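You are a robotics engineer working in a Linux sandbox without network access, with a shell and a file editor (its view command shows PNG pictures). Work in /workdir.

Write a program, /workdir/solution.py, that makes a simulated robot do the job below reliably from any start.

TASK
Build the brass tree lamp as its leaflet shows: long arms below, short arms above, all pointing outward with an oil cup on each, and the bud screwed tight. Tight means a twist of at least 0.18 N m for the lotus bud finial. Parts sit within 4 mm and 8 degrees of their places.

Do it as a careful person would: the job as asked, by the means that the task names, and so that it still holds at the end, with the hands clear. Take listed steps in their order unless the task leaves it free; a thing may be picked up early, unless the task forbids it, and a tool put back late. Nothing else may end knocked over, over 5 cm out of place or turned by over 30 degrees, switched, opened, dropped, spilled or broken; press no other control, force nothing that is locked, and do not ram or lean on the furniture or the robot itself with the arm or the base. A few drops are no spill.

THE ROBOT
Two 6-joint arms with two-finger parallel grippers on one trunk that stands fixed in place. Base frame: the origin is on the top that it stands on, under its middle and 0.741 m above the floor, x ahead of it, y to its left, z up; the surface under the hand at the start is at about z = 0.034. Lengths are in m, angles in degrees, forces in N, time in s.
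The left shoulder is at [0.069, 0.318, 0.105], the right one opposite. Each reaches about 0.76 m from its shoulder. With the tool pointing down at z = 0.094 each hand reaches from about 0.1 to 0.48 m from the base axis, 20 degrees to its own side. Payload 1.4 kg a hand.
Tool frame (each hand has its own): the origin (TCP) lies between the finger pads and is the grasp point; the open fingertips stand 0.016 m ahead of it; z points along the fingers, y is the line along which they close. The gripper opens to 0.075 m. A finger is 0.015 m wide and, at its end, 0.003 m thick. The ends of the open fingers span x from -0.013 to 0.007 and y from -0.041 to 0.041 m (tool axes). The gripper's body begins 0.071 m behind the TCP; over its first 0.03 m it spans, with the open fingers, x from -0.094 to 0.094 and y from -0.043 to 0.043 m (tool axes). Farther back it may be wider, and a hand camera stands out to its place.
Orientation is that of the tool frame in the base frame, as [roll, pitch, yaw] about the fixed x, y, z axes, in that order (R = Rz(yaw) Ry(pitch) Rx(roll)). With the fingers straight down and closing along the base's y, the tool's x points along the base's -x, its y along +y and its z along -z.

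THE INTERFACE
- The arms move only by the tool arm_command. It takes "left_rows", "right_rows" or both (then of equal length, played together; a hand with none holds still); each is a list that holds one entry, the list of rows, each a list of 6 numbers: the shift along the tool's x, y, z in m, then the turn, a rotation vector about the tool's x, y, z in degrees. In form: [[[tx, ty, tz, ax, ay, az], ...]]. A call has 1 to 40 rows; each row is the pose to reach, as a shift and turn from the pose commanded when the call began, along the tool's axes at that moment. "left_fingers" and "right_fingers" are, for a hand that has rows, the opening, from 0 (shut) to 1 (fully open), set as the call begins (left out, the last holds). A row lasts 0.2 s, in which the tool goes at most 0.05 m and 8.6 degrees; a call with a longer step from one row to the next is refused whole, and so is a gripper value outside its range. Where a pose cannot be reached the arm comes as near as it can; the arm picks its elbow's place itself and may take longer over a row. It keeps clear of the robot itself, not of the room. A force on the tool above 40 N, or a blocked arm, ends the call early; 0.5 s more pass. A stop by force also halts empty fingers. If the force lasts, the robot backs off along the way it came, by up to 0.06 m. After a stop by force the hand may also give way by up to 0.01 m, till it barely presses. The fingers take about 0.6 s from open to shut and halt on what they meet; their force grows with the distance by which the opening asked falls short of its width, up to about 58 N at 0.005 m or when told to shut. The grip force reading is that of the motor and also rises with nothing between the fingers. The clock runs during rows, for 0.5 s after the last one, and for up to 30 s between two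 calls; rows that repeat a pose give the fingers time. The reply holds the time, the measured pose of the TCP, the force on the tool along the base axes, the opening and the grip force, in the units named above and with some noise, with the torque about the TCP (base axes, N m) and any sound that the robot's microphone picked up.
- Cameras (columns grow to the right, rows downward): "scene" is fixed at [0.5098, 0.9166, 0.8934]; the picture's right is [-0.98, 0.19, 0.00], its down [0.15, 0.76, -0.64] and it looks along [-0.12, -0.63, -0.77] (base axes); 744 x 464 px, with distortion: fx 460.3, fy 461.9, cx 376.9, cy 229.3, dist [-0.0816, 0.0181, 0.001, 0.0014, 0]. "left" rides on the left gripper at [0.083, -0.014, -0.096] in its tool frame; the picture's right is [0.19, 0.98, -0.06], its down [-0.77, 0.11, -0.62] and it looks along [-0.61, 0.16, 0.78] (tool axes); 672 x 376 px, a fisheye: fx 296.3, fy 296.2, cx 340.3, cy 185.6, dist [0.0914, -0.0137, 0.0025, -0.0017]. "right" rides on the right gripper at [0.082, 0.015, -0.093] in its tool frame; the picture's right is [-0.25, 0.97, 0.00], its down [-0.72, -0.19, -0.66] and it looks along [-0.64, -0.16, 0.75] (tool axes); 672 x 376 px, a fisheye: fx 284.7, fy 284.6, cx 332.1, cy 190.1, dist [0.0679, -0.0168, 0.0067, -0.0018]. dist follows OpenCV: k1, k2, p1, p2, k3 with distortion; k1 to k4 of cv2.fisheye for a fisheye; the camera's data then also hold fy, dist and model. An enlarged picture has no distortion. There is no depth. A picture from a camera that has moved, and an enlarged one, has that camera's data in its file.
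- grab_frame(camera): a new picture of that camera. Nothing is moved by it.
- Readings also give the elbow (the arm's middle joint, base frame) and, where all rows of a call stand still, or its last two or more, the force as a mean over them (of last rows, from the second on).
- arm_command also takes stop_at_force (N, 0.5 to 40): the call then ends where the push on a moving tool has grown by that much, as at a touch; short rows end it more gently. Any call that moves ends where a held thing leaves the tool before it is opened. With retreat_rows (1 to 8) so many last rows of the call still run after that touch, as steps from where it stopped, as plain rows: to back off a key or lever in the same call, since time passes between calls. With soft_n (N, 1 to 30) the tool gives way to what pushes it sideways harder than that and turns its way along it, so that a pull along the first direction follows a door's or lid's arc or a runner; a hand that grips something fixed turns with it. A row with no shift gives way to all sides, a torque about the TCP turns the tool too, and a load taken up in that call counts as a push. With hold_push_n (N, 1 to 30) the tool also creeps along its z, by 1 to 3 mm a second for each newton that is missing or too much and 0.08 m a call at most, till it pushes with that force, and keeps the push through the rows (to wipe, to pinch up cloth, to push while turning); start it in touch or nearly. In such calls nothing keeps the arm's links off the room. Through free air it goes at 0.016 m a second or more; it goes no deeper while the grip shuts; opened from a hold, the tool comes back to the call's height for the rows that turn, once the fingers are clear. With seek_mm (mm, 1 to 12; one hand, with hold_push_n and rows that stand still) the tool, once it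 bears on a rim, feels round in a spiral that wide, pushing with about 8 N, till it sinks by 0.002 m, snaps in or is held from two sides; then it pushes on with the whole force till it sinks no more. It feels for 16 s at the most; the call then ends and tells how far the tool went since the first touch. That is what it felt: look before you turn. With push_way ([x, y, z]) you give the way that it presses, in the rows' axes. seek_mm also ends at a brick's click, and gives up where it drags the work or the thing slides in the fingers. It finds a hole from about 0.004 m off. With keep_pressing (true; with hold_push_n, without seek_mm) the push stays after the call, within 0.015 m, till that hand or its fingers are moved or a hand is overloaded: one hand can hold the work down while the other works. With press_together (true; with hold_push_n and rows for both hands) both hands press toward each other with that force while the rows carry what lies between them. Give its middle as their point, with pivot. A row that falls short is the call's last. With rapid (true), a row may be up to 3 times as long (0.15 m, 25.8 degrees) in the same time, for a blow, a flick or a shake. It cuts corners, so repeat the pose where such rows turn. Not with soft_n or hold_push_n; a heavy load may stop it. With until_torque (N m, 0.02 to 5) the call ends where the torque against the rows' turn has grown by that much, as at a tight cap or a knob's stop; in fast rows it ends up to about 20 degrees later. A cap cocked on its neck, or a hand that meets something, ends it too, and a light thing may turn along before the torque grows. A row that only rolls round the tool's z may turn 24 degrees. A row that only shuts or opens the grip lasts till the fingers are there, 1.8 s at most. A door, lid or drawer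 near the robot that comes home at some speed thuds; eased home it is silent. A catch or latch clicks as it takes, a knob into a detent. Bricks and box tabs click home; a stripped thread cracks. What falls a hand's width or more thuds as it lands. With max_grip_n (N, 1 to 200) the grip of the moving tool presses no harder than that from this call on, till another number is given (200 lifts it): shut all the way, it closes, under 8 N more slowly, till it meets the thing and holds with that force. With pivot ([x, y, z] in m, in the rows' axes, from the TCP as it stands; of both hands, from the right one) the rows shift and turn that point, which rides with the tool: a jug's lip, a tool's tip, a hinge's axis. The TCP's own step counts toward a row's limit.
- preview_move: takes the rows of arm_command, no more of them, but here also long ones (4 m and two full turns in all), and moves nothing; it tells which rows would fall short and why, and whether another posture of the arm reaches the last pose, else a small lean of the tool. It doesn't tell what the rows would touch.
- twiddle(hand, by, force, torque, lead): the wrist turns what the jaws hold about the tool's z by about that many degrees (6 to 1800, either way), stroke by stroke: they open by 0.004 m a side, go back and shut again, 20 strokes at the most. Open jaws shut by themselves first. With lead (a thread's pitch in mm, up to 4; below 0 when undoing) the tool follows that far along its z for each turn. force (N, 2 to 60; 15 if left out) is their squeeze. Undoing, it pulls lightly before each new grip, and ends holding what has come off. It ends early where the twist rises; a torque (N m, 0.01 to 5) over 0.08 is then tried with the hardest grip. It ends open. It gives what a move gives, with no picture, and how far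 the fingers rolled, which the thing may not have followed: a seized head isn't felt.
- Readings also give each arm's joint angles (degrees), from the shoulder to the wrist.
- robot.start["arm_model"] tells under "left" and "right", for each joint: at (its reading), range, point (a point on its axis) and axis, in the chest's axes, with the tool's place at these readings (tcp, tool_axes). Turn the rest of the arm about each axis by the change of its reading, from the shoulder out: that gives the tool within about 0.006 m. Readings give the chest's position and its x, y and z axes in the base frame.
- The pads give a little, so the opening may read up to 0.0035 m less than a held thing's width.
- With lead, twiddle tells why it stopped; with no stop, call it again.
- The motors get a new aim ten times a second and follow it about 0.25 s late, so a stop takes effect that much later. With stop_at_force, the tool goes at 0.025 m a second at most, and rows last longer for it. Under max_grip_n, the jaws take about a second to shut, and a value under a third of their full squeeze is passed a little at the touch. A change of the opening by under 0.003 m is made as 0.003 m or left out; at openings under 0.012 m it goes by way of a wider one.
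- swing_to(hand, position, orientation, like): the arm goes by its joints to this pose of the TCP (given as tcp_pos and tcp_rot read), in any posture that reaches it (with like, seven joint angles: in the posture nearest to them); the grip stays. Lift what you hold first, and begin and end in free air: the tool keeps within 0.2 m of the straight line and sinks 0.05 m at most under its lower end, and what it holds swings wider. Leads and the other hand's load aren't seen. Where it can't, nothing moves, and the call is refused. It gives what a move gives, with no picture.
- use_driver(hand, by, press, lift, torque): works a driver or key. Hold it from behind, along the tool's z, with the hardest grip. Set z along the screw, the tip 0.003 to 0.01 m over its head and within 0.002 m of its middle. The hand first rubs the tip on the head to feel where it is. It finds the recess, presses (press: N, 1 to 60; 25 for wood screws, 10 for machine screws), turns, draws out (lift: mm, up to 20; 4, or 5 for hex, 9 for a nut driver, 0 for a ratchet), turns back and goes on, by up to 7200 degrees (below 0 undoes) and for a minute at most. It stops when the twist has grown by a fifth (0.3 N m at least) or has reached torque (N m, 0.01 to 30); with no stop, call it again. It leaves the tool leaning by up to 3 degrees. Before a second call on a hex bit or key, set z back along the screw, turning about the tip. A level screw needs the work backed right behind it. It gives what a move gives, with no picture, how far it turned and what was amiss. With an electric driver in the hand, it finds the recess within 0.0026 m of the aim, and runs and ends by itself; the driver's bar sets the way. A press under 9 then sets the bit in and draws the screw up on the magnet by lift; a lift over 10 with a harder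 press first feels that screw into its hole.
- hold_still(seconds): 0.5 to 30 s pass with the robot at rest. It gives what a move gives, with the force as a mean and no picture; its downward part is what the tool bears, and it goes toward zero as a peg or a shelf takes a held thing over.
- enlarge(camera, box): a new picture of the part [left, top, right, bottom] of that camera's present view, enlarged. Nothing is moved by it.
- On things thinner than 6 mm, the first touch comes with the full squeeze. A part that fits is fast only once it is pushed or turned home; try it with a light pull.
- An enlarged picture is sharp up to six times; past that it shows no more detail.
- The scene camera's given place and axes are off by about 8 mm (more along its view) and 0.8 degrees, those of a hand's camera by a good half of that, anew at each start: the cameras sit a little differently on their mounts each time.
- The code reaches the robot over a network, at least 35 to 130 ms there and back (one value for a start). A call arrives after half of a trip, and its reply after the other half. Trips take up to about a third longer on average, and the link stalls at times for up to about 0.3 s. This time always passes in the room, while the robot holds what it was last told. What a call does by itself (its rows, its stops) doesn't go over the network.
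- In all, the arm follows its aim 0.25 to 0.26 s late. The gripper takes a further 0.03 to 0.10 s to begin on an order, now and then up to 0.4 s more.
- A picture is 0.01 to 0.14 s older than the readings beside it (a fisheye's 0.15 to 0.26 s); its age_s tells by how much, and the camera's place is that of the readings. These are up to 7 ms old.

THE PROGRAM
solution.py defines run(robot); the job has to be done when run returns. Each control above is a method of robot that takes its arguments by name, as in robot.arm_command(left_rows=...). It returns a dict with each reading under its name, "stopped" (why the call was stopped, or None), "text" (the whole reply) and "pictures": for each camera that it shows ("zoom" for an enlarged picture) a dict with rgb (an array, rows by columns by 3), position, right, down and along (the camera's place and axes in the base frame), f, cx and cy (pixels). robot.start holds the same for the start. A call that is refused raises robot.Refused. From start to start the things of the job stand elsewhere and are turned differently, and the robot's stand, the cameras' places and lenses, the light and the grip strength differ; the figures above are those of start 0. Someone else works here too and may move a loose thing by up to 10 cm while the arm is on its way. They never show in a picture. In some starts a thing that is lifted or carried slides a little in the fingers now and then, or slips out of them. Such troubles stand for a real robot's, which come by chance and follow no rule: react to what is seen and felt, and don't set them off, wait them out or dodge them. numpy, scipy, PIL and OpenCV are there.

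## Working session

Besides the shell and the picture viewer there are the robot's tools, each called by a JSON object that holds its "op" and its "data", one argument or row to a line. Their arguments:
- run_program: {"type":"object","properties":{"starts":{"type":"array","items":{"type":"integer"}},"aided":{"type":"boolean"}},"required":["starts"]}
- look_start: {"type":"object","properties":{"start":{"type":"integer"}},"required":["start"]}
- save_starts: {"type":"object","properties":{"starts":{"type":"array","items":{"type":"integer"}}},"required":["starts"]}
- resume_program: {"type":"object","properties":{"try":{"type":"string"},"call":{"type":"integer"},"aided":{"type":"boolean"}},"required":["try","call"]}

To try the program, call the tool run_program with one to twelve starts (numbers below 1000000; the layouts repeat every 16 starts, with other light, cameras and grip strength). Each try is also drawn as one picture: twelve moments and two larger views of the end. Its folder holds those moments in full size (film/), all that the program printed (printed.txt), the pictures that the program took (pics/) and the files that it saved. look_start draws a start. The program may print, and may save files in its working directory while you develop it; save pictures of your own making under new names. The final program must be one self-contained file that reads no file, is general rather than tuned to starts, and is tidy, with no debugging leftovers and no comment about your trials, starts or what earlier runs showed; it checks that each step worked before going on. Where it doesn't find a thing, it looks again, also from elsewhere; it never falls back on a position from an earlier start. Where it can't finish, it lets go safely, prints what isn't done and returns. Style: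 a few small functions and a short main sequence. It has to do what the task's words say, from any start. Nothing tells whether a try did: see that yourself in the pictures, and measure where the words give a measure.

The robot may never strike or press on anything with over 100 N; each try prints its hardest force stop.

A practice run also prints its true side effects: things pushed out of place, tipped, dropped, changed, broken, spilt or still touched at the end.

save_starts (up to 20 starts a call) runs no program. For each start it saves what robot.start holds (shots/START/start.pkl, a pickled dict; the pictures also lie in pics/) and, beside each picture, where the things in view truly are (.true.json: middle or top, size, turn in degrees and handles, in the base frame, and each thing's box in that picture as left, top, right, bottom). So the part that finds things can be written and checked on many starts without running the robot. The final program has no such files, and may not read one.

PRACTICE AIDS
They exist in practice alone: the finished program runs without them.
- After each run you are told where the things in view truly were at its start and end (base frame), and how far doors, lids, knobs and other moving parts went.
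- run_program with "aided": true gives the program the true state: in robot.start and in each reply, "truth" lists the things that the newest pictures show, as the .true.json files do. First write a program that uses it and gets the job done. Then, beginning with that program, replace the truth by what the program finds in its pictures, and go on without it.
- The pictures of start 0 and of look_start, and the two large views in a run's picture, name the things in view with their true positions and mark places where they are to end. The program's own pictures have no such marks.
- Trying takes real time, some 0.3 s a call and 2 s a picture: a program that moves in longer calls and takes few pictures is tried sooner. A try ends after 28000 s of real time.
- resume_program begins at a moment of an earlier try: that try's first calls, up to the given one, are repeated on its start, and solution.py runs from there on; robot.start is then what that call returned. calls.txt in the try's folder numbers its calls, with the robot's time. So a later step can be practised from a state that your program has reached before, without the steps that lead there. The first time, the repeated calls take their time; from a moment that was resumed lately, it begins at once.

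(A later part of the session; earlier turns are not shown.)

```bash
cd /workdir && cat src/75_sight.py src/80_plan.py src/85_handle.py
```

```text
# ---------------------------------------------------------------- closer looks

def vantage(room, hand, points, others=(), mate_at=()):
    """Joint angles from which the hand's camera sees the points best, from another side than the
    other eyes, and which leave the other arm room for its postures. The last may hide the points."""
    middle = points.mean(0)
    targets = RNG.uniform([-1, -0.5, 1], [1, -0.1, 1], (40000, 3)) * RNG.uniform(0.15, 0.35, (40000, 1))
    q = hand.joints(any_way(middle + 0 * targets) @ shift(-targets) @ inv(hand.mount))
    q = np.vstack([hand.q, q[hand.slack(q) > 4], RNG.uniform(*0.9 * LIMITS, (1000, 6))])
    cameras = hand.tool(q) @ hand.mount
    rays = cameras[:, :3, 3] - middle
    x, y, z = -(rays[:, None] @ cameras[:, :3, :3])[:, 0].T
    worth = (np.abs(x) < z) & (np.abs(y + 0.3 * z) < 0.2 * z) & (rays[:, 2] > 0.3 * z) & (z > 0.15)
    worth = (worth + 1e-3) / (0.1 + norm(rays, axis=1)) / (400 + np.abs(q - hand.q).max(1))
    for eye in others:
        worth *= norm(np.cross(unit(rays), unit(eye - middle)), axis=1).clip(0, 0.9)
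    space, best = Space(room, hand, room.cruise, alone=True, mate_at=mate_at), (0, None)
    screens = [moved(t.pose, t.shape.balls * [1, 1, 1, 2]) for t in room.things]
    screens = np.vstack(screens + [hand.mate.body(at, hand.mate.opening) for at in mate_at[-1:]])
    screens = screens[(cdist(screens[:, :3], points).min(1) > 0.012) | (screens[:, 3] > 5 * MM)]
    for some in np.array_split(np.argsort(-worth), 40):
        some = some[worth[some] > best[0]]
        for i in some[space.gap(q[some]) > 0.018]:
            shown = 0.05 + np.mean(~behind(screens, points, cameras[i, :3, 3]))
            best = max(best, (worth[i] * shown**3, i), key=first)
    if not best[0]:
        raise Setback(f"the {hand.name} camera finds no place to look from")
    return q[best[1]]


def in_fingers(hand):
    """The moves by which a held thing may be off."""
    return leeway(hand.grip @ shift(0.01 * Z), 1.2 * MM, 0.5 * MM, 1.2 * MM, 3, 4, 3)


def spots(thing):
    return apply(thing.pose, thing.shape.balls[:, :3])


def sight(room, hands, spreads, points=None):
    """Look at the points, or else at the first thing, and place the things there anew."""
    things = list(spreads)
    views = [hand.look(spots(things[0]) if points is None else points) for hand in hands]
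    before, results = [thing.pose for thing in things], []
    for wider in (1, 2, 3, 4, 6, 6):
        fit({thing: wider * spreads[thing] for thing in things}, views, room.things, at_odds=len(views) > 1)
        qualities = [thing.quality for thing in things]
        results.append((np.mean(qualities) - 0.01 * wider, qualities, [thing.pose for thing in things]))
        for thing, pose in zip(things, before):
            thing.pose = pose
        if min(qualities) > 0.7:
            break
    _, qualities, poses = max(results, key=first)
    for thing, quality, least in zip(things, qualities, (0.42, 0.28)):
        thing.lost = quality < least
        if thing.lost:
            raise Setback(f"the {thing.kind} is not where it should be")
    for thing, pose in zip(things, poses):
        thing.pose = pose
    for hand in room.hands:
        if hand.load in things:
            hand.grip = inv(hand.load.pose) @ hand.pose
# ---------------------------------------------------------------- choosing grips

TAKE, RELEASE = 12 * MM, 7 * MM
HAND_OVER = 4
ALL_ROUND = np.arange(0, 360, 15)

# The leaflet's steps. A kind goes on a carrier so many mm out and up, at these angles. It clears
# the carrier when `depth` mm above its seat, and fits it closely over the last `snug` mm.
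Step = namedtuple("Step", "kind carrier out up angles depth snug")
STEPS = [Step("large cross", "foot", 0, 66, [0], 118, 79),
         Step("long arm", "large cross", 19, 22, [0, 90, 180, 270], 21, 21),
         Step("cup", "long arm", 88, 28, [0], 12, 11),
         Step("spacer", "foot", 0, 88, [0], 96, 57),
         Step("small cross", "foot", 0, 147, [45], 37, 22),
         Step("short arm", "small cross", 16.8, 22, [0, 90, 180, 270], 21, 21),
         Step("cup", "short arm", 54, 28, [0], 12, 11),
         Step("bud", "foot", 0, 177, [0], 7, 7)]


def arm_pinches(curve, straights):
    """By collar, tenon or dish, by the tube's sides, and across it where it is too straight to roll."""
    pinches = [(0, 6.5, Y, 10, 4, 0), (0, 4.5, X, 10, 3.7, 0.3), (0, -12, X, 8, 3.7, 1)]
    pinches += [(curve(1)[0], 26.5, turn(Z, angle)[:3, 1], 21, 4, 12) for angle in range(0, 180, 20)]
    for t, angle in [*product(straights, [90]), *product([0.3, 0.45, 0.65], [0]), *product(straights[:2], [-35, 35])]:
        x, _, z = curve(t)
        line = turn(unit(curve(t, 1)), angle)[:3, 1]
        pinches.append((x, z, line, 10, 3.7 + 2.5 * t if angle == 90 else 7, x / 40 + 0.4 * bool(angle)))
    return pinches


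def far_pinches(z, width):
    """With the fingers nearly level, and rolled to keep the camera off the table."""
    return [(0, z, turn(X, roll)[:3, 1], width, 4, 1 + abs(roll) / 15, *range(104, 134, 3)) for roll in (-24, 0, 24)]


# Where each kind may be pinched: x and z of the spot, the line of closing, the width there and how
# far the fingertips pass the spot (all in mm), and how poor a hold that gives.
PINCHES = {
    "large cross": [(0, 12, Y, 54.5, 7, 0), (21, 12, Y, 16.4, 5, 0.8)],
    "small cross": [(0, 12, Y, 50, 7, 0), (19, 12, Y, 16.4, 5, 0.5)],
    "long arm": arm_pinches(LONG_ARM, [0.31, 0.45, 0.68]),
    "short arm": arm_pinches(SHORT_ARM, [0.13, 0.5, 0.7]),
    "cup": [(0, 26, Y, 43, 9, 0), (0, 2, Y, 23, 5, 3), *far_pinches(28, 43)],
    "spacer": [(0, 29.5, Y, 34, 10, 0), (0, 53, Y, 25, 6, 0.3), (0, 6, Y, 25, 6, 0.5), *far_pinches(55, 27)],
    "bud": [(0, 41, Y, 30.5, 8, 0.3), (0, 8, Y, 20, 6, 0)]}


def symmetries(kind):
    return turn(Z, [0] if "arm" in kind else ALL_ROUND[::6] if "cross" in kind else ALL_ROUND)


def way_up(hand, T, height):
    """Tool poses that lead up. Far out, where the arm has no reach to spare, it swings as a whole."""
    heights = np.linspace(0, height, 4)[1:, None]
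    side = np.cross(T[..., None, :3, 3] - hand.stand[:3, 3], Z)
    swing = unit(side) * heights * np.interp(norm(side, axis=-1, keepdims=True), [0.5, 0.62], [0, 90])
    ways = screw(np.concatenate([0 * swing, swing], -1)) @ T[..., None, :, :]
    ways[..., :3, 3] = T[..., None, :3, 3] + heights * Z
    return ways


def way_out(hand, T):
    """Tool poses that lead from a grip out to free air: back along the fingers, then up."""
    back = T[..., None, :, :] @ shift(np.outer([0, -0.012, -0.025], Z))
    return np.concatenate([back, way_up(hand, back[..., -1, :, :], 0.05)], -3)


def pokes(space, points):
    """Free tool poses, leaning every way, with the tips of the shut fingers on some of the points."""
    found = []
    for _ in range(60):
        heading, tilt, roll = RNG.uniform([0, 110, 0], [360, 180, 360], (5000, 3)).T
        poses = shift(RNG.choice(points, 5000)) @ turn(Z, heading) @ turn(Y, tilt) @ turn(Z, roll) @ shift(-FINGERTIP * Z)
        found += [*poses[np.isfinite(effort(space, poses[:, None], 0))]]
        if len(found) > 600:
            break
    return np.reshape(found, (-1, 4, 4))


@cache
def all_grips(kind, shape):
    """The tool poses in a part's frame, by symmetry and pinch, that meet it nowhere else, with
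    their widths and costs."""
    found = []
    for x, z, line, width, overlap, cost, *angles in PINCHES[kind]:
        width *= shape.size
        for way in (line, -line)[:1 if len(symmetries(kind)) > 4 else 2]:
            spot = shift(np.array([x, 0, z]) * MM * shape.size)
            spot[:3, :3] = Rotation.align_vectors(way, Y)[0].as_matrix()
            for grip in spot @ turn(Y, angles or np.arange(0, 360, 10)) @ shift([-1.2 * MM, 0, overlap * MM - FINGERTIP]):
                along, across, ahead = apply(inv(grip), shape.skin).T / MM
                across = across[(ahead < 17) & (along < 6.5) & (along > 0.85 * ahead - 19.5)
                                & (np.abs(across) < width / 2 + 12)]
                if np.ptp(across) < width + 1.5:
                    middle = (across.min() + across.max()) / 2
                    found.append((grip @ shift(middle * MM * Y), round(np.ptp(across)) * MM, cost))
    grips, widths, costs = map(np.array, zip(*found))
    return symmetries(kind)[:, None] @ grips, widths, costs


def effort(space, ways, openings):
    """A cost for each way of the tool, which grows near obstacles and joint limits."""
    q = space.hand.joints(ways)
    slack = space.hand.slack(q).min(-1)
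    gaps, openings = np.where(slack > 2, 1.0, 0), np.broadcast_to(openings, slack.shape)
    for step, opening in product(range(q.shape[-2]), np.unique(openings)):
        some = (gaps > MM) & (openings == opening)
        gaps[some] = np.minimum(gaps[some], space.gap(q[some][:, step], opening))
    return np.where(gaps > MM, 3 * MM / gaps.clip(MM) + 5 / slack.clip(2), np.inf)


def apart(hand, grip, width, grips, widths):
    """Which grips of the other hand leave this one room, on the same thing."""
    def padded(hand, opening):
        spheres = hand.gripper(opening)
        return spheres + np.outer(spheres[:, 3] > 0.015, [0, 0, 0, 0.012])

    others = np.array([padded(hand.mate, w + TAKE) for w in widths])
    return ball_gap(moved(grips, others), moved(grip, padded(hand, width + RELEASE))) > 4 * MM


class Plan:
    """What it costs each hand to bring a step's part from each grip to one of the free seats."""

    def __init__(self, room, step):
        self.room, self.kind, self.seats = room, step.kind, free_seats(room, step)
        self.depth, self.snug = step.depth * MM * room.size, step.snug * MM * room.size
        self.grips, self.widths, self.costs = all_grips(step.kind, room.shapes[step.kind])
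        self.direct = {hand: self.seating(hand, self.grips, self.widths).min((0, 1)) + self.costs
                       for hand in room.hands}
        self.to_go = {hand: self.via_mate(hand) for hand in room.hands}

    def seating(self, hand, grips, widths):
        """The cost of setting the part on each seat, with each grip."""
        seated = np.array([carrier.pose @ place @ grips for carrier, place in self.seats])
        down = shift(np.outer(np.arange(self.depth + 0.015, 0.005, -0.025), Z)) @ seated[..., None, :, :]
        space, widths = Space(self.room, hand, alone=True), np.broadcast_to(widths, seated.shape[:-2])
        costs = effort(space, np.concatenate([way_out(hand, seated), down], -3), widths + RELEASE)
        able = np.isfinite(costs)
        costs[able] = np.maximum(costs[able], effort(space, down[able], widths[able] - 5 * MM))
        return costs

    def via_mate(self, hand):
        costs = np.minimum(self.direct[hand], 2 * HAND_OVER + self.direct[hand].min())
        costs = np.minimum(costs, 3 * HAND_OVER + self.direct[hand.mate].min())
        for i in np.argsort(self.direct[hand.mate])[:8:2]:
            free = apart(hand.mate, self.grips[0, i], self.widths[i], self.grips, self.widths).any(0)
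            costs[free] = np.minimum(costs[free], HAND_OVER + self.direct[hand.mate][i])
        return costs


def best_pick(room, thing, to_go=None):
    """The cost, hand, grip and width of the best way to take up a part; after failures, another."""
    (grips, widths, holds), options = all_grips(thing.kind, room.shapes[thing.kind]), []
    for hand in room.hands:
        ways = np.concatenate([way_out(hand, thing.pose @ grips), way_up(hand, thing.pose @ grips, 0.07)], -3)
        costs = (effort(Space(room, hand, -2 * MM, alone=True), ways, widths + TAKE) + 0.2 * holds
                 + (to_go[hand] if to_go else 0) + 0.4 * room.failures * RNG.random(len(holds)))
        best = np.unravel_index(costs.argmin(), costs.shape)
        options.append((costs[best], hand, grips[best], widths[best[1]]))
    return min(options, key=first)


def free_seats(room, step):
    taken = [(t.seat[0], t.seat[1][:2].tolist()) for t in room.lamp if t.kind == step.kind]
    return [(carrier, place) for carrier in room.lamp if carrier.kind == step.carrier
            for place in turn(Z, step.angles) @ shift(np.array([step.out, 0, step.up]) * MM * room.size)
            if (carrier, place[:2].tolist()) not in taken]
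# ---------------------------------------------------------------- taking, passing and seating parts

def reach(room, hand, pose):
    way = way_out(hand, pose)
    travel(room, hand, hand.joints(way[-1]))
    hand.settle(way[2])
    hand.glide(pose)


def grasp(hand, thing, grip, width):
    """Shut the fingers, which centre the part and turn it flat to their pads."""
    hand.set_fingers(0)
    if not max(width - 8 * MM, 3.5 * MM) < hand.opening < width + 6 * MM:
        hand.set_fingers(width + TAKE)
        raise Setback(f"the fingers missed the {thing.kind}")
    hand.grip = grip @ screw(unscrew(inv(thing.pose @ grip) @ hand.pose) * [1, 0, 1, 0, 1, 0])


def let_go(hand, opening):
    hand.load = None
    hand.set_fingers(opening)
    hand.glide(*way_out(hand, hand.pose)[2::3])


def pick(room, hand, thing, grip, width):
    travel(room, hand.mate, PARKED)
    hand.set_fingers(width + TAKE)
    travel(room, hand, hand.joints(way_out(hand, thing.pose @ grip)[-1]))
    sight(room, [hand], {thing: level(thing, 2 * MM, 2, 0.6 * MM, 0.5)})
    try:
        hand.settle(way_out(hand, thing.pose @ grip)[2])
        hand.glide(thing.pose @ grip)
        sight(room, [hand], {thing: level(thing, 1.5 * MM, 1.5, 0.4 * MM, 0.5)})
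        if norm((hand.pose - thing.pose @ grip)[:3, 3]) > 5 * MM:
            raise Setback(f"the {thing.kind} has moved")
        grasp(hand, thing, grip, width)
    except Setback:
        let_go(hand, width + TAKE)
        raise
    hand.load = thing
    hand.glide(way_up(hand, hand.pose, 0.07)[-1])
    sight(room, [hand], {thing: in_fingers(hand)})


def meeting(room, giver, grip, opening):
    """Joint angles at which the giver offers its part, and at which the taker waits before it."""
    taker, back = giver.mate, shift(np.outer([0, -0.03, -0.06], Z))
    poses = any_way(RNG.uniform([0.15, -0.2, 0.13], [0.45, 0.2, 0.36], (6000, 3)))
    give, take = (hand.joints((poses @ g)[:, None] @ back) for hand, g in ((giver, giver.grip), (taker, grip)))
    slack = np.minimum(giver.slack(give), taker.slack(take)).min(1)
    worth = slack.clip(None, 15) - 20 * poses[:, 2, 3] - np.abs(give[:, 0] - giver.q).max(1) / 30
    spaces = [Space(room, hand, room.cruise, alone=True) for hand in (giver, taker)]
    for i in [i for i in np.argsort(-worth) if slack[i] > 5][:100]:
        arms = taker.body(take[i, 0], opening)[2 * len(FINGER):], giver.bulk(give[i])
        if min(spaces[0].gap(give[i]).min(), spaces[1].gap(take[i], opening).min(), ball_gap(*arms) + 0.02) > 0.02:
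            return give[i, 0], take[i, -1]
    return None


def hand_over(room, plan, giver):
    thing, taker = giver.load, giver.mate
    free = apart(giver, giver.grip, giver.opening + 2 * MM, plan.grips, plan.widths)
    costs = np.where(free, plan.to_go[taker], np.inf) + RNG.uniform(0, 0.3, free.shape)
    costs += 2 * (plan.grips[..., :3, 2] @ giver.grip[:3, 2] - 0.3).clip(0)
    for i in np.argsort(costs, None)[:min(80, np.isfinite(costs).sum())]:
        grip, width = plan.grips.reshape(-1, 4, 4)[i], plan.widths[i % len(plan.widths)]
        if postures := meeting(room, giver, grip, width + TAKE):
            break
    else:
        raise Setback(f"the hands find no way to pass the {thing.kind}")
    taker.set_fingers(width + TAKE)
    arrange(room, giver, *postures)
    sight(room, [taker, giver], {thing: level(thing, 1.5 * MM, 3, 1.5 * MM, 3)})
    try:
        taker.settle(thing.pose @ grip @ shift(-0.025 * Z))
        taker.glide(thing.pose @ grip)
        grasp(taker, thing, grip, width)
    except Setback:
        taker.glide(taker.pose @ shift(-0.06 * Z))
        raise
    giver.load, taker.load = None, thing
    giver.relax()
    giver.set_fingers(giver.opening + RELEASE + 2 * MM)
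    giver.glide(giver.pose @ shift(-0.06 * Z))
    sight(room, [taker, giver], {thing: in_fingers(taker)})


def slide_on(hand, seated, plan):
    """Lower the part in short steps. Where it catches, shake it, and then lift it and try aside."""
    for height in np.arange(plan.snug + 3 * MM, plan.depth + 0.014, 0.013)[::-1]:
        hand.settle(shift(height * Z) @ seated)
    heights, aim = np.linspace(plan.snug - 4 * MM, -1.5 * MM, int(plan.snug / 0.008) + 2), seated
    for height in heights:
        for k in range(12):
            if k > 1:
                aside = np.r_[0.8 * MM * np.sqrt(k) * turn(Z, 137.5 * k)[:3, 0], 0, 0, 3 * np.sin(2 * k)]
                aim = seated @ inv(hand.grip) @ screw(aside) @ hand.grip
                hand.glide(shift(2 * MM * Z) @ hand.pose, shift(((hand.pose - seated)[2, 3] + 3 * MM) * Z) @ aim)
            hand.glide(shift(height * Z) @ aim, tremble=k > 0 or height == heights[0])
            if (hand.pose - seated)[2, 3] < max(height + 2.5 * MM, 2 * MM):
                break
        else:
            raise Setback(f"the {plan.kind} does not slide on")


def line_up(room, hand, plan, seat, twist):
    """Bring the held part over its seat, watched by both cameras. Gives the tool's seated pose."""
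    thing, watcher, (carrier, place) = hand.load, hand.mate, seat

    def over(height):
        return shift(height * Z) @ carrier.pose @ place @ twist @ hand.grip

    def joint():
        points = apply(over(plan.depth + 0.012) @ inv(hand.grip), thing.shape.balls[:, :3])
        points = np.vstack([points, spots(carrier)])
        mouth = (carrier.pose @ place)[:3, 3] + ("arm" not in thing.kind) * plan.depth * Z
        return points[norm(points - mouth, axis=1) < 0.05]

    q = hand.joints(np.array([hand.pose, *way_out(hand, over(0)), over(plan.depth + 0.02)]))
    eyes = [over(plan.depth) @ hand.mount] + [watcher.pose @ watcher.mount] * bool(room.failures)
    post, before = vantage(room, watcher, joint(), np.array(eyes)[:, :3, 3], q), carrier.pose
    arrange(room, watcher, post, q[-1])
    for _ in range(3):
        sight(room, [hand, watcher], {thing: in_fingers(hand), carrier: level(carrier, 1.5 * MM, 1, MM, 0.3)}, joint())
        if norm((hand.pose - over(0))[:2, 3]) < 5 * MM and norm(unscrew(inv(hand.pose) @ over(0))[3:]) < 3:
            break
        hand.glide(over(plan.depth + 0.015))
    for part in set(room.lamp) - {carrier}:
        part.pose = shift((carrier.pose - before)[:3, 3] * [1, 1, 0]) @ part.pose
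    return over(0)


def check_seat(room, thing, seat):
    carrier, place = seat
    seen = [thing] if carrier.kind == "foot" else [thing, carrier]
    sight(room, room.hands, {part: level(part, MM, 2, MM, 1) for part in seen})
    off = inv(carrier.pose @ place) @ thing.pose
    if norm(off[:3, 3] * [0.5, 0.5, 1]) > 4 * MM or off[2, 2] < np.cos(np.radians(7)):
        thing.lost = True
        raise Setback(f"the {thing.kind} is not on its seat")


def insert(room, hand, plan, seat, twist):
    thing, seated = hand.load, line_up(room, hand, plan, seat, twist)
    try:
        slide_on(hand, seated, plan)
        hand.relax()
        check_seat(room, thing, seat)
    except Setback:
        thing.seat = None if hand.load else seat
        hand.glide(shift((plan.depth + 0.02) * Z) @ seated)
        raise
    thing.seat = seat
    let_go(hand, hand.opening + RELEASE + MM)
    check_seat(room, thing, seat)


def deliver(room, plan):
    """Bring the part that one hand holds to a seat, passing it on where that hand cannot."""
    for _ in range(4):
        hand = next(hand for hand in room.hands if hand.load)
        twists = symmetries(plan.kind)
        costs = plan.seating(hand, twists @ hand.grip, hand.opening + MM)
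        if costs.min() < HAND_OVER + plan.to_go[hand.mate].min():
            seat, twist = np.unravel_index(costs.argmin(), costs.shape)
            return insert(room, hand, plan, plan.seats[seat], twists[twist])
        hand_over(room, plan, hand)
    raise Setback(f"no grip brings the {plan.kind} to its place")
```

```bash
cd /workdir && cat src/87_clear.py src/88_screw.py src/90_main.py src/70_survey.py
```

```text
# ---------------------------------------------------------------- bringing parts within easy reach

def ease(room, points):
    """How well the hands get at places: best at half an arm's reach, away from lamp and shelf."""
    radius = cdist(points[:, :2], [hand.stand[:2, 3] for hand in room.hands]).min(1)
    return (norm((points - room.lamp[0].centre)[:, :2], axis=1).clip(0, 0.25)
            - (np.abs(radius - 0.38) - 0.08).clip(0) - (points @ room.ahead - room.edge + 0.12).clip(0))


def put_down(room, hand):
    """Lay the held part, as flat as the grip allows, on a spot that stays free and easy to get at."""
    thing, count = hand.load, 4000
    places = (RNG.dirichlet([1, 1], count)[..., None] * RNG.choice(room.places, (count, 2))).sum(1)
    rest, tilts = RNG.integers(0, 2, count), RNG.choice([0, 0, 15, 40, 80], count)
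    poses = (turn(Z, RNG.uniform(0, 360, count)) @ turn(Y, tilts) @ turn(Z, RNG.uniform(0, 360, count))
             @ np.array([*rests(thing.kind, thing.shape)])[rest] @ shift(-thing.shape.bounds[:3]))
    poses = shift(places - np.outer(apply(poses, thing.shape.hull)[..., 2].min(1), Z)) @ poses
    later = bare(room, STEPS)
    later.things += room.loose
    space = Space(later, hand, -2 * MM, alone=True)
    gaps = space.clearance(moved(poses, thing.shape.balls + [0, 0, 0, 0.01]))
    costs = (effort(space, way_out(hand, poses @ hand.grip), hand.opening + TAKE) + np.where(gaps > 0, 0, np.inf)
             - 60 * gaps - 30 * ease(room, places) + 10 * rest * ("arm" not in thing.kind) + tilts / 5)
    if np.isinf(costs.min()):
        raise Setback(f"the {thing.kind} cannot be laid down as it is held")
    reach(room, hand, poses[costs.argmin()] @ hand.grip)
    let_go(hand, hand.opening + TAKE)
    sight(room, [hand], {thing: level(thing, 3 * MM, 4, MM, 2)})


def strokes(room, hand, thing, moves):
    """For each move of a part, the best stroke of the shut fingers: its cost, start and end."""
    low = thing.cloud[thing.cloud[:, 2] < room.height + 0.018]
    space, past = (Space(room, hand, -2 * MM, without, alone=True) for without in ([], [thing]))
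    tips = RNG.normal(RNG.choice(low, 3000) - 4 * MM * Z, [0.012, 0.012, 0]).clip([-1, -1, room.height + 3.5 * MM])
    starts = pokes(space, tips)
    costs = effort(space, way_up(hand, shift(-0.01 * Z) @ starts, 0.06), 0) + 3 * starts[:, 2, 2]
    tips = (starts @ shift(FINGERTIP * Z))[:, None, :3, 3] + 3 * MM * Z
    for move in moves:
        way = unit(move)
        ahead = (low - tips) @ way
        ahead = np.where((norm(np.cross(low - tips, way), axis=2) < 1.5 * MM) & (ahead > 0), ahead, 1).min(1)
        lever = np.abs(np.cross(thing.cloud.mean(0) - tips[:, 0], way)[:, 2])
        worth = costs + 80 * lever + 200 * (tips[:, 0, 2] - room.height) + np.where(ahead < 0.03, 0, np.inf)
        best = np.argsort(worth)[:min(30, np.isfinite(worth).sum())]
        ways = shift((move + np.outer(ahead[best] / 2, way))[:, None] * [[0.5], [1]]) @ starts[best, None]
        totals = worth[best] + effort(past, np.concatenate([ways, way_up(hand, ways[:, -1], 0.05)], 1), 0)
        yield min(zip(totals, starts[best], ways[:, -1]), key=first, default=(np.inf, None, None))


def best_stroke(room, thing):
    """The cost, hand, start and end of the stroke that pushes a part toward the easiest place."""
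    moves = np.vstack([length * turn(Z, ALL_ROUND)[:, :3, 0] for length in (0.025, 0.05, 0.08)])
    paths = shift(moves[:, None] * np.linspace(0.25, 1, 4)[:, None]) @ thing.pose
    gaps = Space(room, room.hands[0], without=[thing], alone=True).clearance(moved(paths, thing.shape.balls))
    gains = ease(room, thing.centre + moves) + 0.5 * gaps[:, -1] + 0.1 * (gaps.min(1) > 0)
    options = [[cost - 50 * gain, hand, start, end, path[-1]] for hand in room.hands
               for gain, path, (cost, start, end) in zip(gains, paths, strokes(room, hand, thing, moves))]
    for option in sorted(options, key=first)[:12]:
        option[0] -= 2.5 * handy(room, Thing(thing.kind, thing.shape, option[-1]))
    return min(options, key=first)[:4]


def drag(room, hand, thing, start, end):
    travel(room, hand.mate, PARKED)
    hand.set_fingers(0)
    travel(room, hand, hand.joints(way_up(hand, start, 0.05)[-1]))
    before = thing.centre
    sight(room, [hand], {thing: level(thing, 2 * MM, 2, 0.6 * MM, 0.5)})
    if norm(thing.centre - before) > 5 * MM:
        raise Setback(f"the {thing.kind} has moved")
    thing.lost = True
    hand.settle(way_up(hand, start, 0.05)[0])
    hand.glide(start)
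    hand.glide(end, way_up(hand, end, 0.05)[-1])


def shelve(room, thing):
    """Carry or push a part to an easier place, or else one of those that lie before it."""
    before = thing.centre + 0.06 * unit(nearest_hand(room, thing.centre).stand[:3, 3] - thing.centre)
    for part in sorted(room.loose, key=lambda part: (part is not thing) * norm(part.centre - before))[:3]:
        cost, hand, *hold = best_pick(room, part)
        if np.isfinite(cost):
            pick(room, hand, part, *hold)
            return put_down(room, hand)
        cost, hand, *way = best_stroke(room, part)
        if np.isfinite(cost):
            return drag(room, hand, part, *way)
    raise Setback(f"no hand reaches the {thing.kind}")


def bare(room, steps):
    """The room as it would be without the loose parts, and with these steps done."""
    later = copy(room)
    later.things = [thing for thing in room.things if thing not in room.loose]
    for step in steps:
        for seat in free_seats(later, step):
            later.things.append(Thing(step.kind, room.shapes[step.kind], seat[0].pose @ seat[1], seat))
    return later


def handy(room, thing):
    """Whether a hand would get at a part even when the lamp has grown up to it."""
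    last = max(i for i, step in enumerate(STEPS) if step.kind == thing.kind)
    return np.isfinite(best_pick(bare(room, STEPS[:last + 1]), thing)[0])


def hemmed_in(room):
    for thing in room.loose:
        thing.handy = thing.handy or handy(room, thing)
    return [thing for thing in room.loose if not thing.handy]
# ---------------------------------------------------------------- screwing the bud down

SNUG, TIGHT = 0.1, 0.33  # N m


def stroke(room, hand, bud):
    """Tool poses, in the foot's frame, that turn the bud through a wide arc with a steep grip."""
    space, arcs = Space(room, hand, without=[bud], alone=True), []
    for tilt in range(20, 55, 5):
        grips = (turn(Z, np.arange(720, 0, -2)) @ shift(215 * MM * room.size * Z)
                 @ turn(Y, 180 - tilt) @ shift(3 * MM * X))
        runs = ndimage.label(effort(space, room.lamp[0].pose @ grips[:, None], 0.05) < 1.2)[0]
        arcs += [(min(np.sum(runs == k), 45) - tilt / 5, grips[runs == k][:60]) for k in set(runs) - {0}]
    if not arcs:
        raise Setback("no hand can turn the bud")
    return max(arcs, key=first)[1]


def hold_down(room, hand, mate_at):
    """Press on the foot with the shut fingers, so that the lamp does not turn along."""
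    space = Space(room, hand, alone=True, mate_at=mate_at)
    poses = pokes(space, apply(room.lamp[0].pose, loft(ROUND, [(60, 23)])[0] * MM * room.size))
    costs = effort(space, way_out(hand, poses), 0) + 2 * poses[:, 2, 2]
    if np.isinf(costs).all():
        raise Setback("no hand can hold the foot")
    hand.set_fingers(0)
    reach(room, hand, poses[costs.argmin()])
    hand.play([hand.goal] * 12, hold_push_n=10, push_way=(-hand.aim[2, :3]).tolist(), keep_pressing=True)
    hand.forget_aim()


def twist(hand, arc, gently):
    """One stroke. Gives the twist that the bud has borne."""
    hand.glide(arc[0])
    hand.set_fingers(0)
    if hand.opening < 0.02:
        raise Setback("the fingers missed the bud")
    helix, twists = shift(np.outer(np.linspace(0, -1.5 * MM, len(arc)), Z)) @ arc, [0, 0]
    if gently:
        for pose in helix:
            hand.play([pose])
            twists.append(hand.read("torque")[2])
            if min(twists[-2:]) > TIGHT:
                break
    else:
        hand.play(helix[2::3], until_torque=SNUG)
        twists = [SNUG * bool(hand.reply["stopped"])]
    hand.set_fingers(hand.opening + TAKE)
    hand.anchor()
    hand.play(arc[norm(arc - hand.pose, axis=(1, 2)).argmin()::-3])
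    return min(twists[-2:])


def screw_down(room):
    foot, bud = room.lamp[0], next(thing for thing in room.lamp if thing.kind == "bud")
    hand, place, borne = nearest_hand(room, bud.centre), bud.seat[1], 0
    grips = stroke(room, hand, bud)
    travel(room, hand, PARKED)
    hold_down(room, hand.mate, hand.joints(foot.pose @ grips[::8]))
    try:
        hand.set_fingers(WIDEST)
        travel(room, hand, hand.joints(foot.pose @ grips[0]))
        for count in range(60):
            if count % 6 == 0:
                sight(room, [hand], {bud: level(bud, 2 * MM, 0.1, 0.5 * MM, 0.3)})
            borne = twist(hand, shift((bud.centre - foot.centre) * [1, 1, 0]) @ foot.pose @ grips, borne >= SNUG)
            place[2, 3] = max(place[2, 3] - len(grips) / 180 * MM, 170 * MM * room.size)
            bud.pose[2, 3] = (foot.pose @ place)[2, 3]
            if borne > TIGHT:
                return borne
        raise Setback("the bud does not come tight")
    finally:
        hand.set_fingers(WIDEST)
        let_go(hand.mate, 0)
# ---------------------------------------------------------------- keeping track, and the job

PARTS = ["large cross", "spacer", "small cross", "bud"] + 4 * ["long arm", "short arm", "cup", "cup"]


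def missing(room):
    return list((Counter(PARTS) - Counter(thing.kind for thing in room.things)).elements())


def first_look(room):
    """Calibrate the arms on the table's grain, and find the shelf, the foot and the parts."""
    find_shelf(room)
    views = survey(room)
    room.height = calibrate(room.hands, views)
    refine_shelf(room, views)
    volume, room.shapes = Volume(room, views, table_cells(room)), make_shapes()
    find(room, views, volume, ["foot"])
    if not room.things:
        raise Setback("the lamp's foot is not to be seen")
    room.size = room.things[0].shape.size
    room.shapes = {kind: shape.sized(room.size) for kind, shape in room.shapes.items()}
    find(room, views, volume, ["large block", "small block"])
    find(room, views, Volume(room, views, table_cells(room)), PARTS)
    room.places = np.array([(*thing.centre[:2], room.height) for thing in room.things])
    room.cruise = OVER_PARTS


def look_about(room, middle, radius, count):
    """New pictures of the table round a place, and the missing parts that they show."""
    cells = table_cells(room)
    cells = cells[norm((cells - middle)[:, :2], axis=1) < radius]
    hands = [hand for hand in room.hands if radius > 0.5 or hand is nearest_hand(room, middle)]
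    for hand in room.hands:
        travel(room, hand, PARKED)
    views = scan(room, hands, cells, count)
    if missing(room):
        find(room, views, Volume(room, views, cells), missing(room))
    return views


def review_lamp(room):
    """See where the lamp stands now, and whether each part is still on its seat."""
    foot = room.lamp[0]
    views = look_about(room, foot.centre, 0.2, 6)
    top = max(room.lamp, key=lambda thing: thing.pose[2, 3] * ("cross" in thing.kind))
    for thing, slide, spin in ((foot, 0.04, 0.1), (top, 0.5 * MM, 12)):
        moved_thing = copy(thing)
        fit({moved_thing: level(thing, slide, spin, 0.1 * MM, 0.01)}, views)
        move = moved_thing.pose @ inv(thing.pose)
        for part in room.lamp * bool(moved_thing.quality > 0.15):
            part.pose = move @ part.pose
    foot.lost = False
    for part in room.lamp[1:]:
        if part.kind == "cup" or "arm" in part.kind:
            seen = copy(part)
            fit({seen: level(part, MM, 1, MM, 1)}, views, set(room.things) - {part})
            part.lost |= seen.quality < 0.3 or norm(seen.centre - part.centre) > 4 * MM
        if part.lost and not inspect(room, part):
            part.seat = None


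def inspect(room, part):
    """Whether a close look, or else another from elsewhere, shows the part on its seat."""
    eyes = []
    for _ in range(3):
        for hand in room.hands:
            travel(room, hand, vantage(room, hand, spots(part), eyes, [hand.mate.q]))
            eyes.append((hand.pose @ hand.mount)[:3, 3])
        with suppress(Setback):
            part.pose = part.seat[0].pose @ part.seat[1]
            check_seat(room, part, part.seat)
            return True
    return False


def take_stock(room):
    """Find again whatever is not where it was thought to be."""
    for hand in room.hands:
        if hand.load and room.failures % 3 == 0:
            put_down(room, hand)
    if any(thing.lost for thing in room.lamp):
        review_lamp(room)
    for thing in [thing for thing in room.loose if thing.lost]:
        room.things.remove(thing)
        look_about(room, thing.centre, 0.2, 5)


def advance(room, step):
    """Make way for the step, or else bring one more of its parts to a seat."""
    if not room.held and step.kind in missing(room):
        look_about(room, room.lamp[0].centre, 2, 10)
        if step.kind not in [thing.kind for thing in room.loose]:
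            raise Setback(f"no {step.kind} is to be seen")
    if not room.held and room.failures < 6 and (things := hemmed_in(room)):
        return shelve(room, things[room.failures % len(things)])
    plan = Plan(room, step)
    if not room.held:
        picks = [(*best_pick(room, thing, plan.to_go), thing) for thing in room.loose if thing.kind == step.kind]
        cost, hand, grip, width, thing = min(picks, key=first)
        if np.isinf(cost):
            return shelve(room, picks[room.failures % len(picks)][-1])
        pick(room, hand, thing, grip, width)
    deliver(room, plan)


def work(room):
    """Do the next piece of the job. Gives whether all is done."""
    if not room.things:
        first_look(room)
    take_stock(room)
    if steps := [step for step in STEPS if free_seats(room, step)]:
        advance(room, steps[0])
    elif room.twist < TIGHT:
        room.twist = screw_down(room)
        room.lamp[0].lost = True
    else:
        return True
    return False


def run(robot):
    room = Room(robot)
    for _ in range(120):
        try:
            if room.failures > 12 or work(room):
                break
            room.failures = 0
        except (Setback, robot.Refused) as setback:
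            print(f"Setback: {setback}")
            room.failures += 1
    for hand in room.hands:
        with suppress(Setback, robot.Refused):
            if hand.load:
                put_down(room, hand)
            travel(room, hand, PARKED)
    left = Counter(PARTS) - Counter(thing.kind for thing in room.lamp)
    if left or room.twist < TIGHT:
        print(f"Not done: {''.join(f'{n} x {kind} not fitted, ' for kind, n in left.items())}"
              f"the bud's twist is {room.twist:.2f} N m.")
    else:
        print(f"The lamp is built, and the bud bore {room.twist:.2f} N m.")
# ---------------------------------------------------------------- the first look round

def find_shelf(room):
    """The shelf's front is the longest line where the table meets something yellow."""
    height, width = room.robot.start["pictures"]["scene"]["rgb"].shape[:2]
    view = View(None, room.robot.enlarge(camera="scene", box=[0, 0, width, height])["pictures"]["zoom"])
    image = cv2.GaussianBlur(view.rgb.astype(np.float32), (0, 0), 1)
    points = grid(np.arange(0.2, 0.8, 0.005), np.arange(-0.9, 0.9, 0.01), [0])[:, :, 0]
    lines = []
    for angle in range(-70, 71):
        pixels = view.project(apply(turn(Z, angle), points)).astype(np.float32)
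        red, green, blue = cv2.split(cv2.blur(cv2.remap(image, pixels, None, cv2.INTER_LINEAR), (1, 5)))
        step = np.clip((red - blue)[6:] - (red - blue)[:-6], 0, 40) * (red > 1.1 * green)[:-6]
        lines.append((step.sum(1).max(), angle, points[step.sum(1).argmax(), 0, 0]))
    _, angle, room.edge = max(lines)
    room.ahead = turn(Z, angle)[:3, 0]


def refine_shelf(room, views):
    """Place the shelf's front where the hand cameras see the table end."""
    along = np.cross(Z, room.ahead)
    marks = grid(np.arange(-0.07, 0.07, MM), np.arange(-0.8, 0.8, 0.01))
    points = marks @ [room.ahead, along] + room.edge * room.ahead + room.height * Z
    table = sum(v.pixel(np.int8((v.colours == TABLE) & v.filled), v.project(points)) for v in views)
    steps = table[:-4] - table[4:]
    lines = []
    for slope in np.arange(-0.05, 0.05, 0.001):
        sums, bins = np.histogram(marks[2:-2] @ [1, -slope], 100, (-0.05, 0.05), weights=1.0 * steps)
        lines.append((sums.max(), bins[sums.argmax()], slope))
    _, offset, slope = max(lines)
    room.ahead, room.edge = unit(room.ahead - slope * along), (room.edge + offset) / np.hypot(1, slope)


def table_cells(room):
    cells = grid(np.arange(-0.1, 0.95, 0.04), np.arange(-0.8, 0.8, 0.04), [room.height]).reshape(-1, 3)
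    past = cells @ room.ahead - room.edge
    reach = cdist(cells, [hand.stand[:3, 3] for hand in room.hands]).min(1)
    return cells[(past < 0.02) & (past > -0.6) & (reach < 0.82)]


def outlooks(room, hand, cells, seen, count):
    """Unlike postures to look at the table from, chosen for the cells that were seen least."""
    q = RNG.uniform([-100, -55, -65, 0, -70, -112], [100, 65, 60, 84, 70, 112], (60000, 6))
    cameras = hand.tool(q) @ hand.mount
    q = q[(cameras[:, 2, 2] < -0.3) & (np.abs(cameras[:, 2, 3] - 0.34) < 0.07)][:2500]
    q = q[Space(room, hand, room.cruise).gap(q) > 0.02]
    cameras = hand.tool(q) @ hand.mount
    x, y, z = np.moveaxis(apply(inv(cameras), cells), -1, 0)
    distance = np.sqrt(x * x + y * y + z * z)
    cover = (cameras[:, 2, 3:] / distance - 0.5).clip(0, 0.3) / 0.3
    cover *= (y > -0.7 * z) & (y < 0.1 * z) & (np.abs(x) < 1.3 * z)
    goals = []
    for _ in range(count):
        best = (cover @ 0.5**seen * cdist(q, [hand.q, *goals]).min(1).clip(0, 60)).argmax()
        goals.append(q[best])
        seen += cover[best]
    return goals


def scan(room, hands, cells, count):
    """So many pictures of the cells from each of the hands."""
    seen, views = np.zeros(len(cells)), []
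    for hand in hands:
        goals = outlooks(room, hand, cells, seen, count)
        while goals:
            with suppress(Setback):
                travel(room, hand, goals.pop(np.abs(goals - hand.q).sum(1).argmin()))
                views.append(hand.look_round())
        travel(room, hand, PARKED)
    if len(views) < 0.6 * count * len(hands):
        raise Setback("the arms find no way to look at the table")
    return views


def survey(room):
    for hand in room.hands:
        hand.anchor()
        hand.sweep(hand.q + [0, -12, -10, 0, 0, 0])
        hand.sweep([hand.q[0], *PARKED[1:]])
    views = scan(room, room.hands, table_cells(room), 13)
    for hand in room.hands:
        learn_colours(hand, [view for view in views if view.hand is hand])
    return views
```

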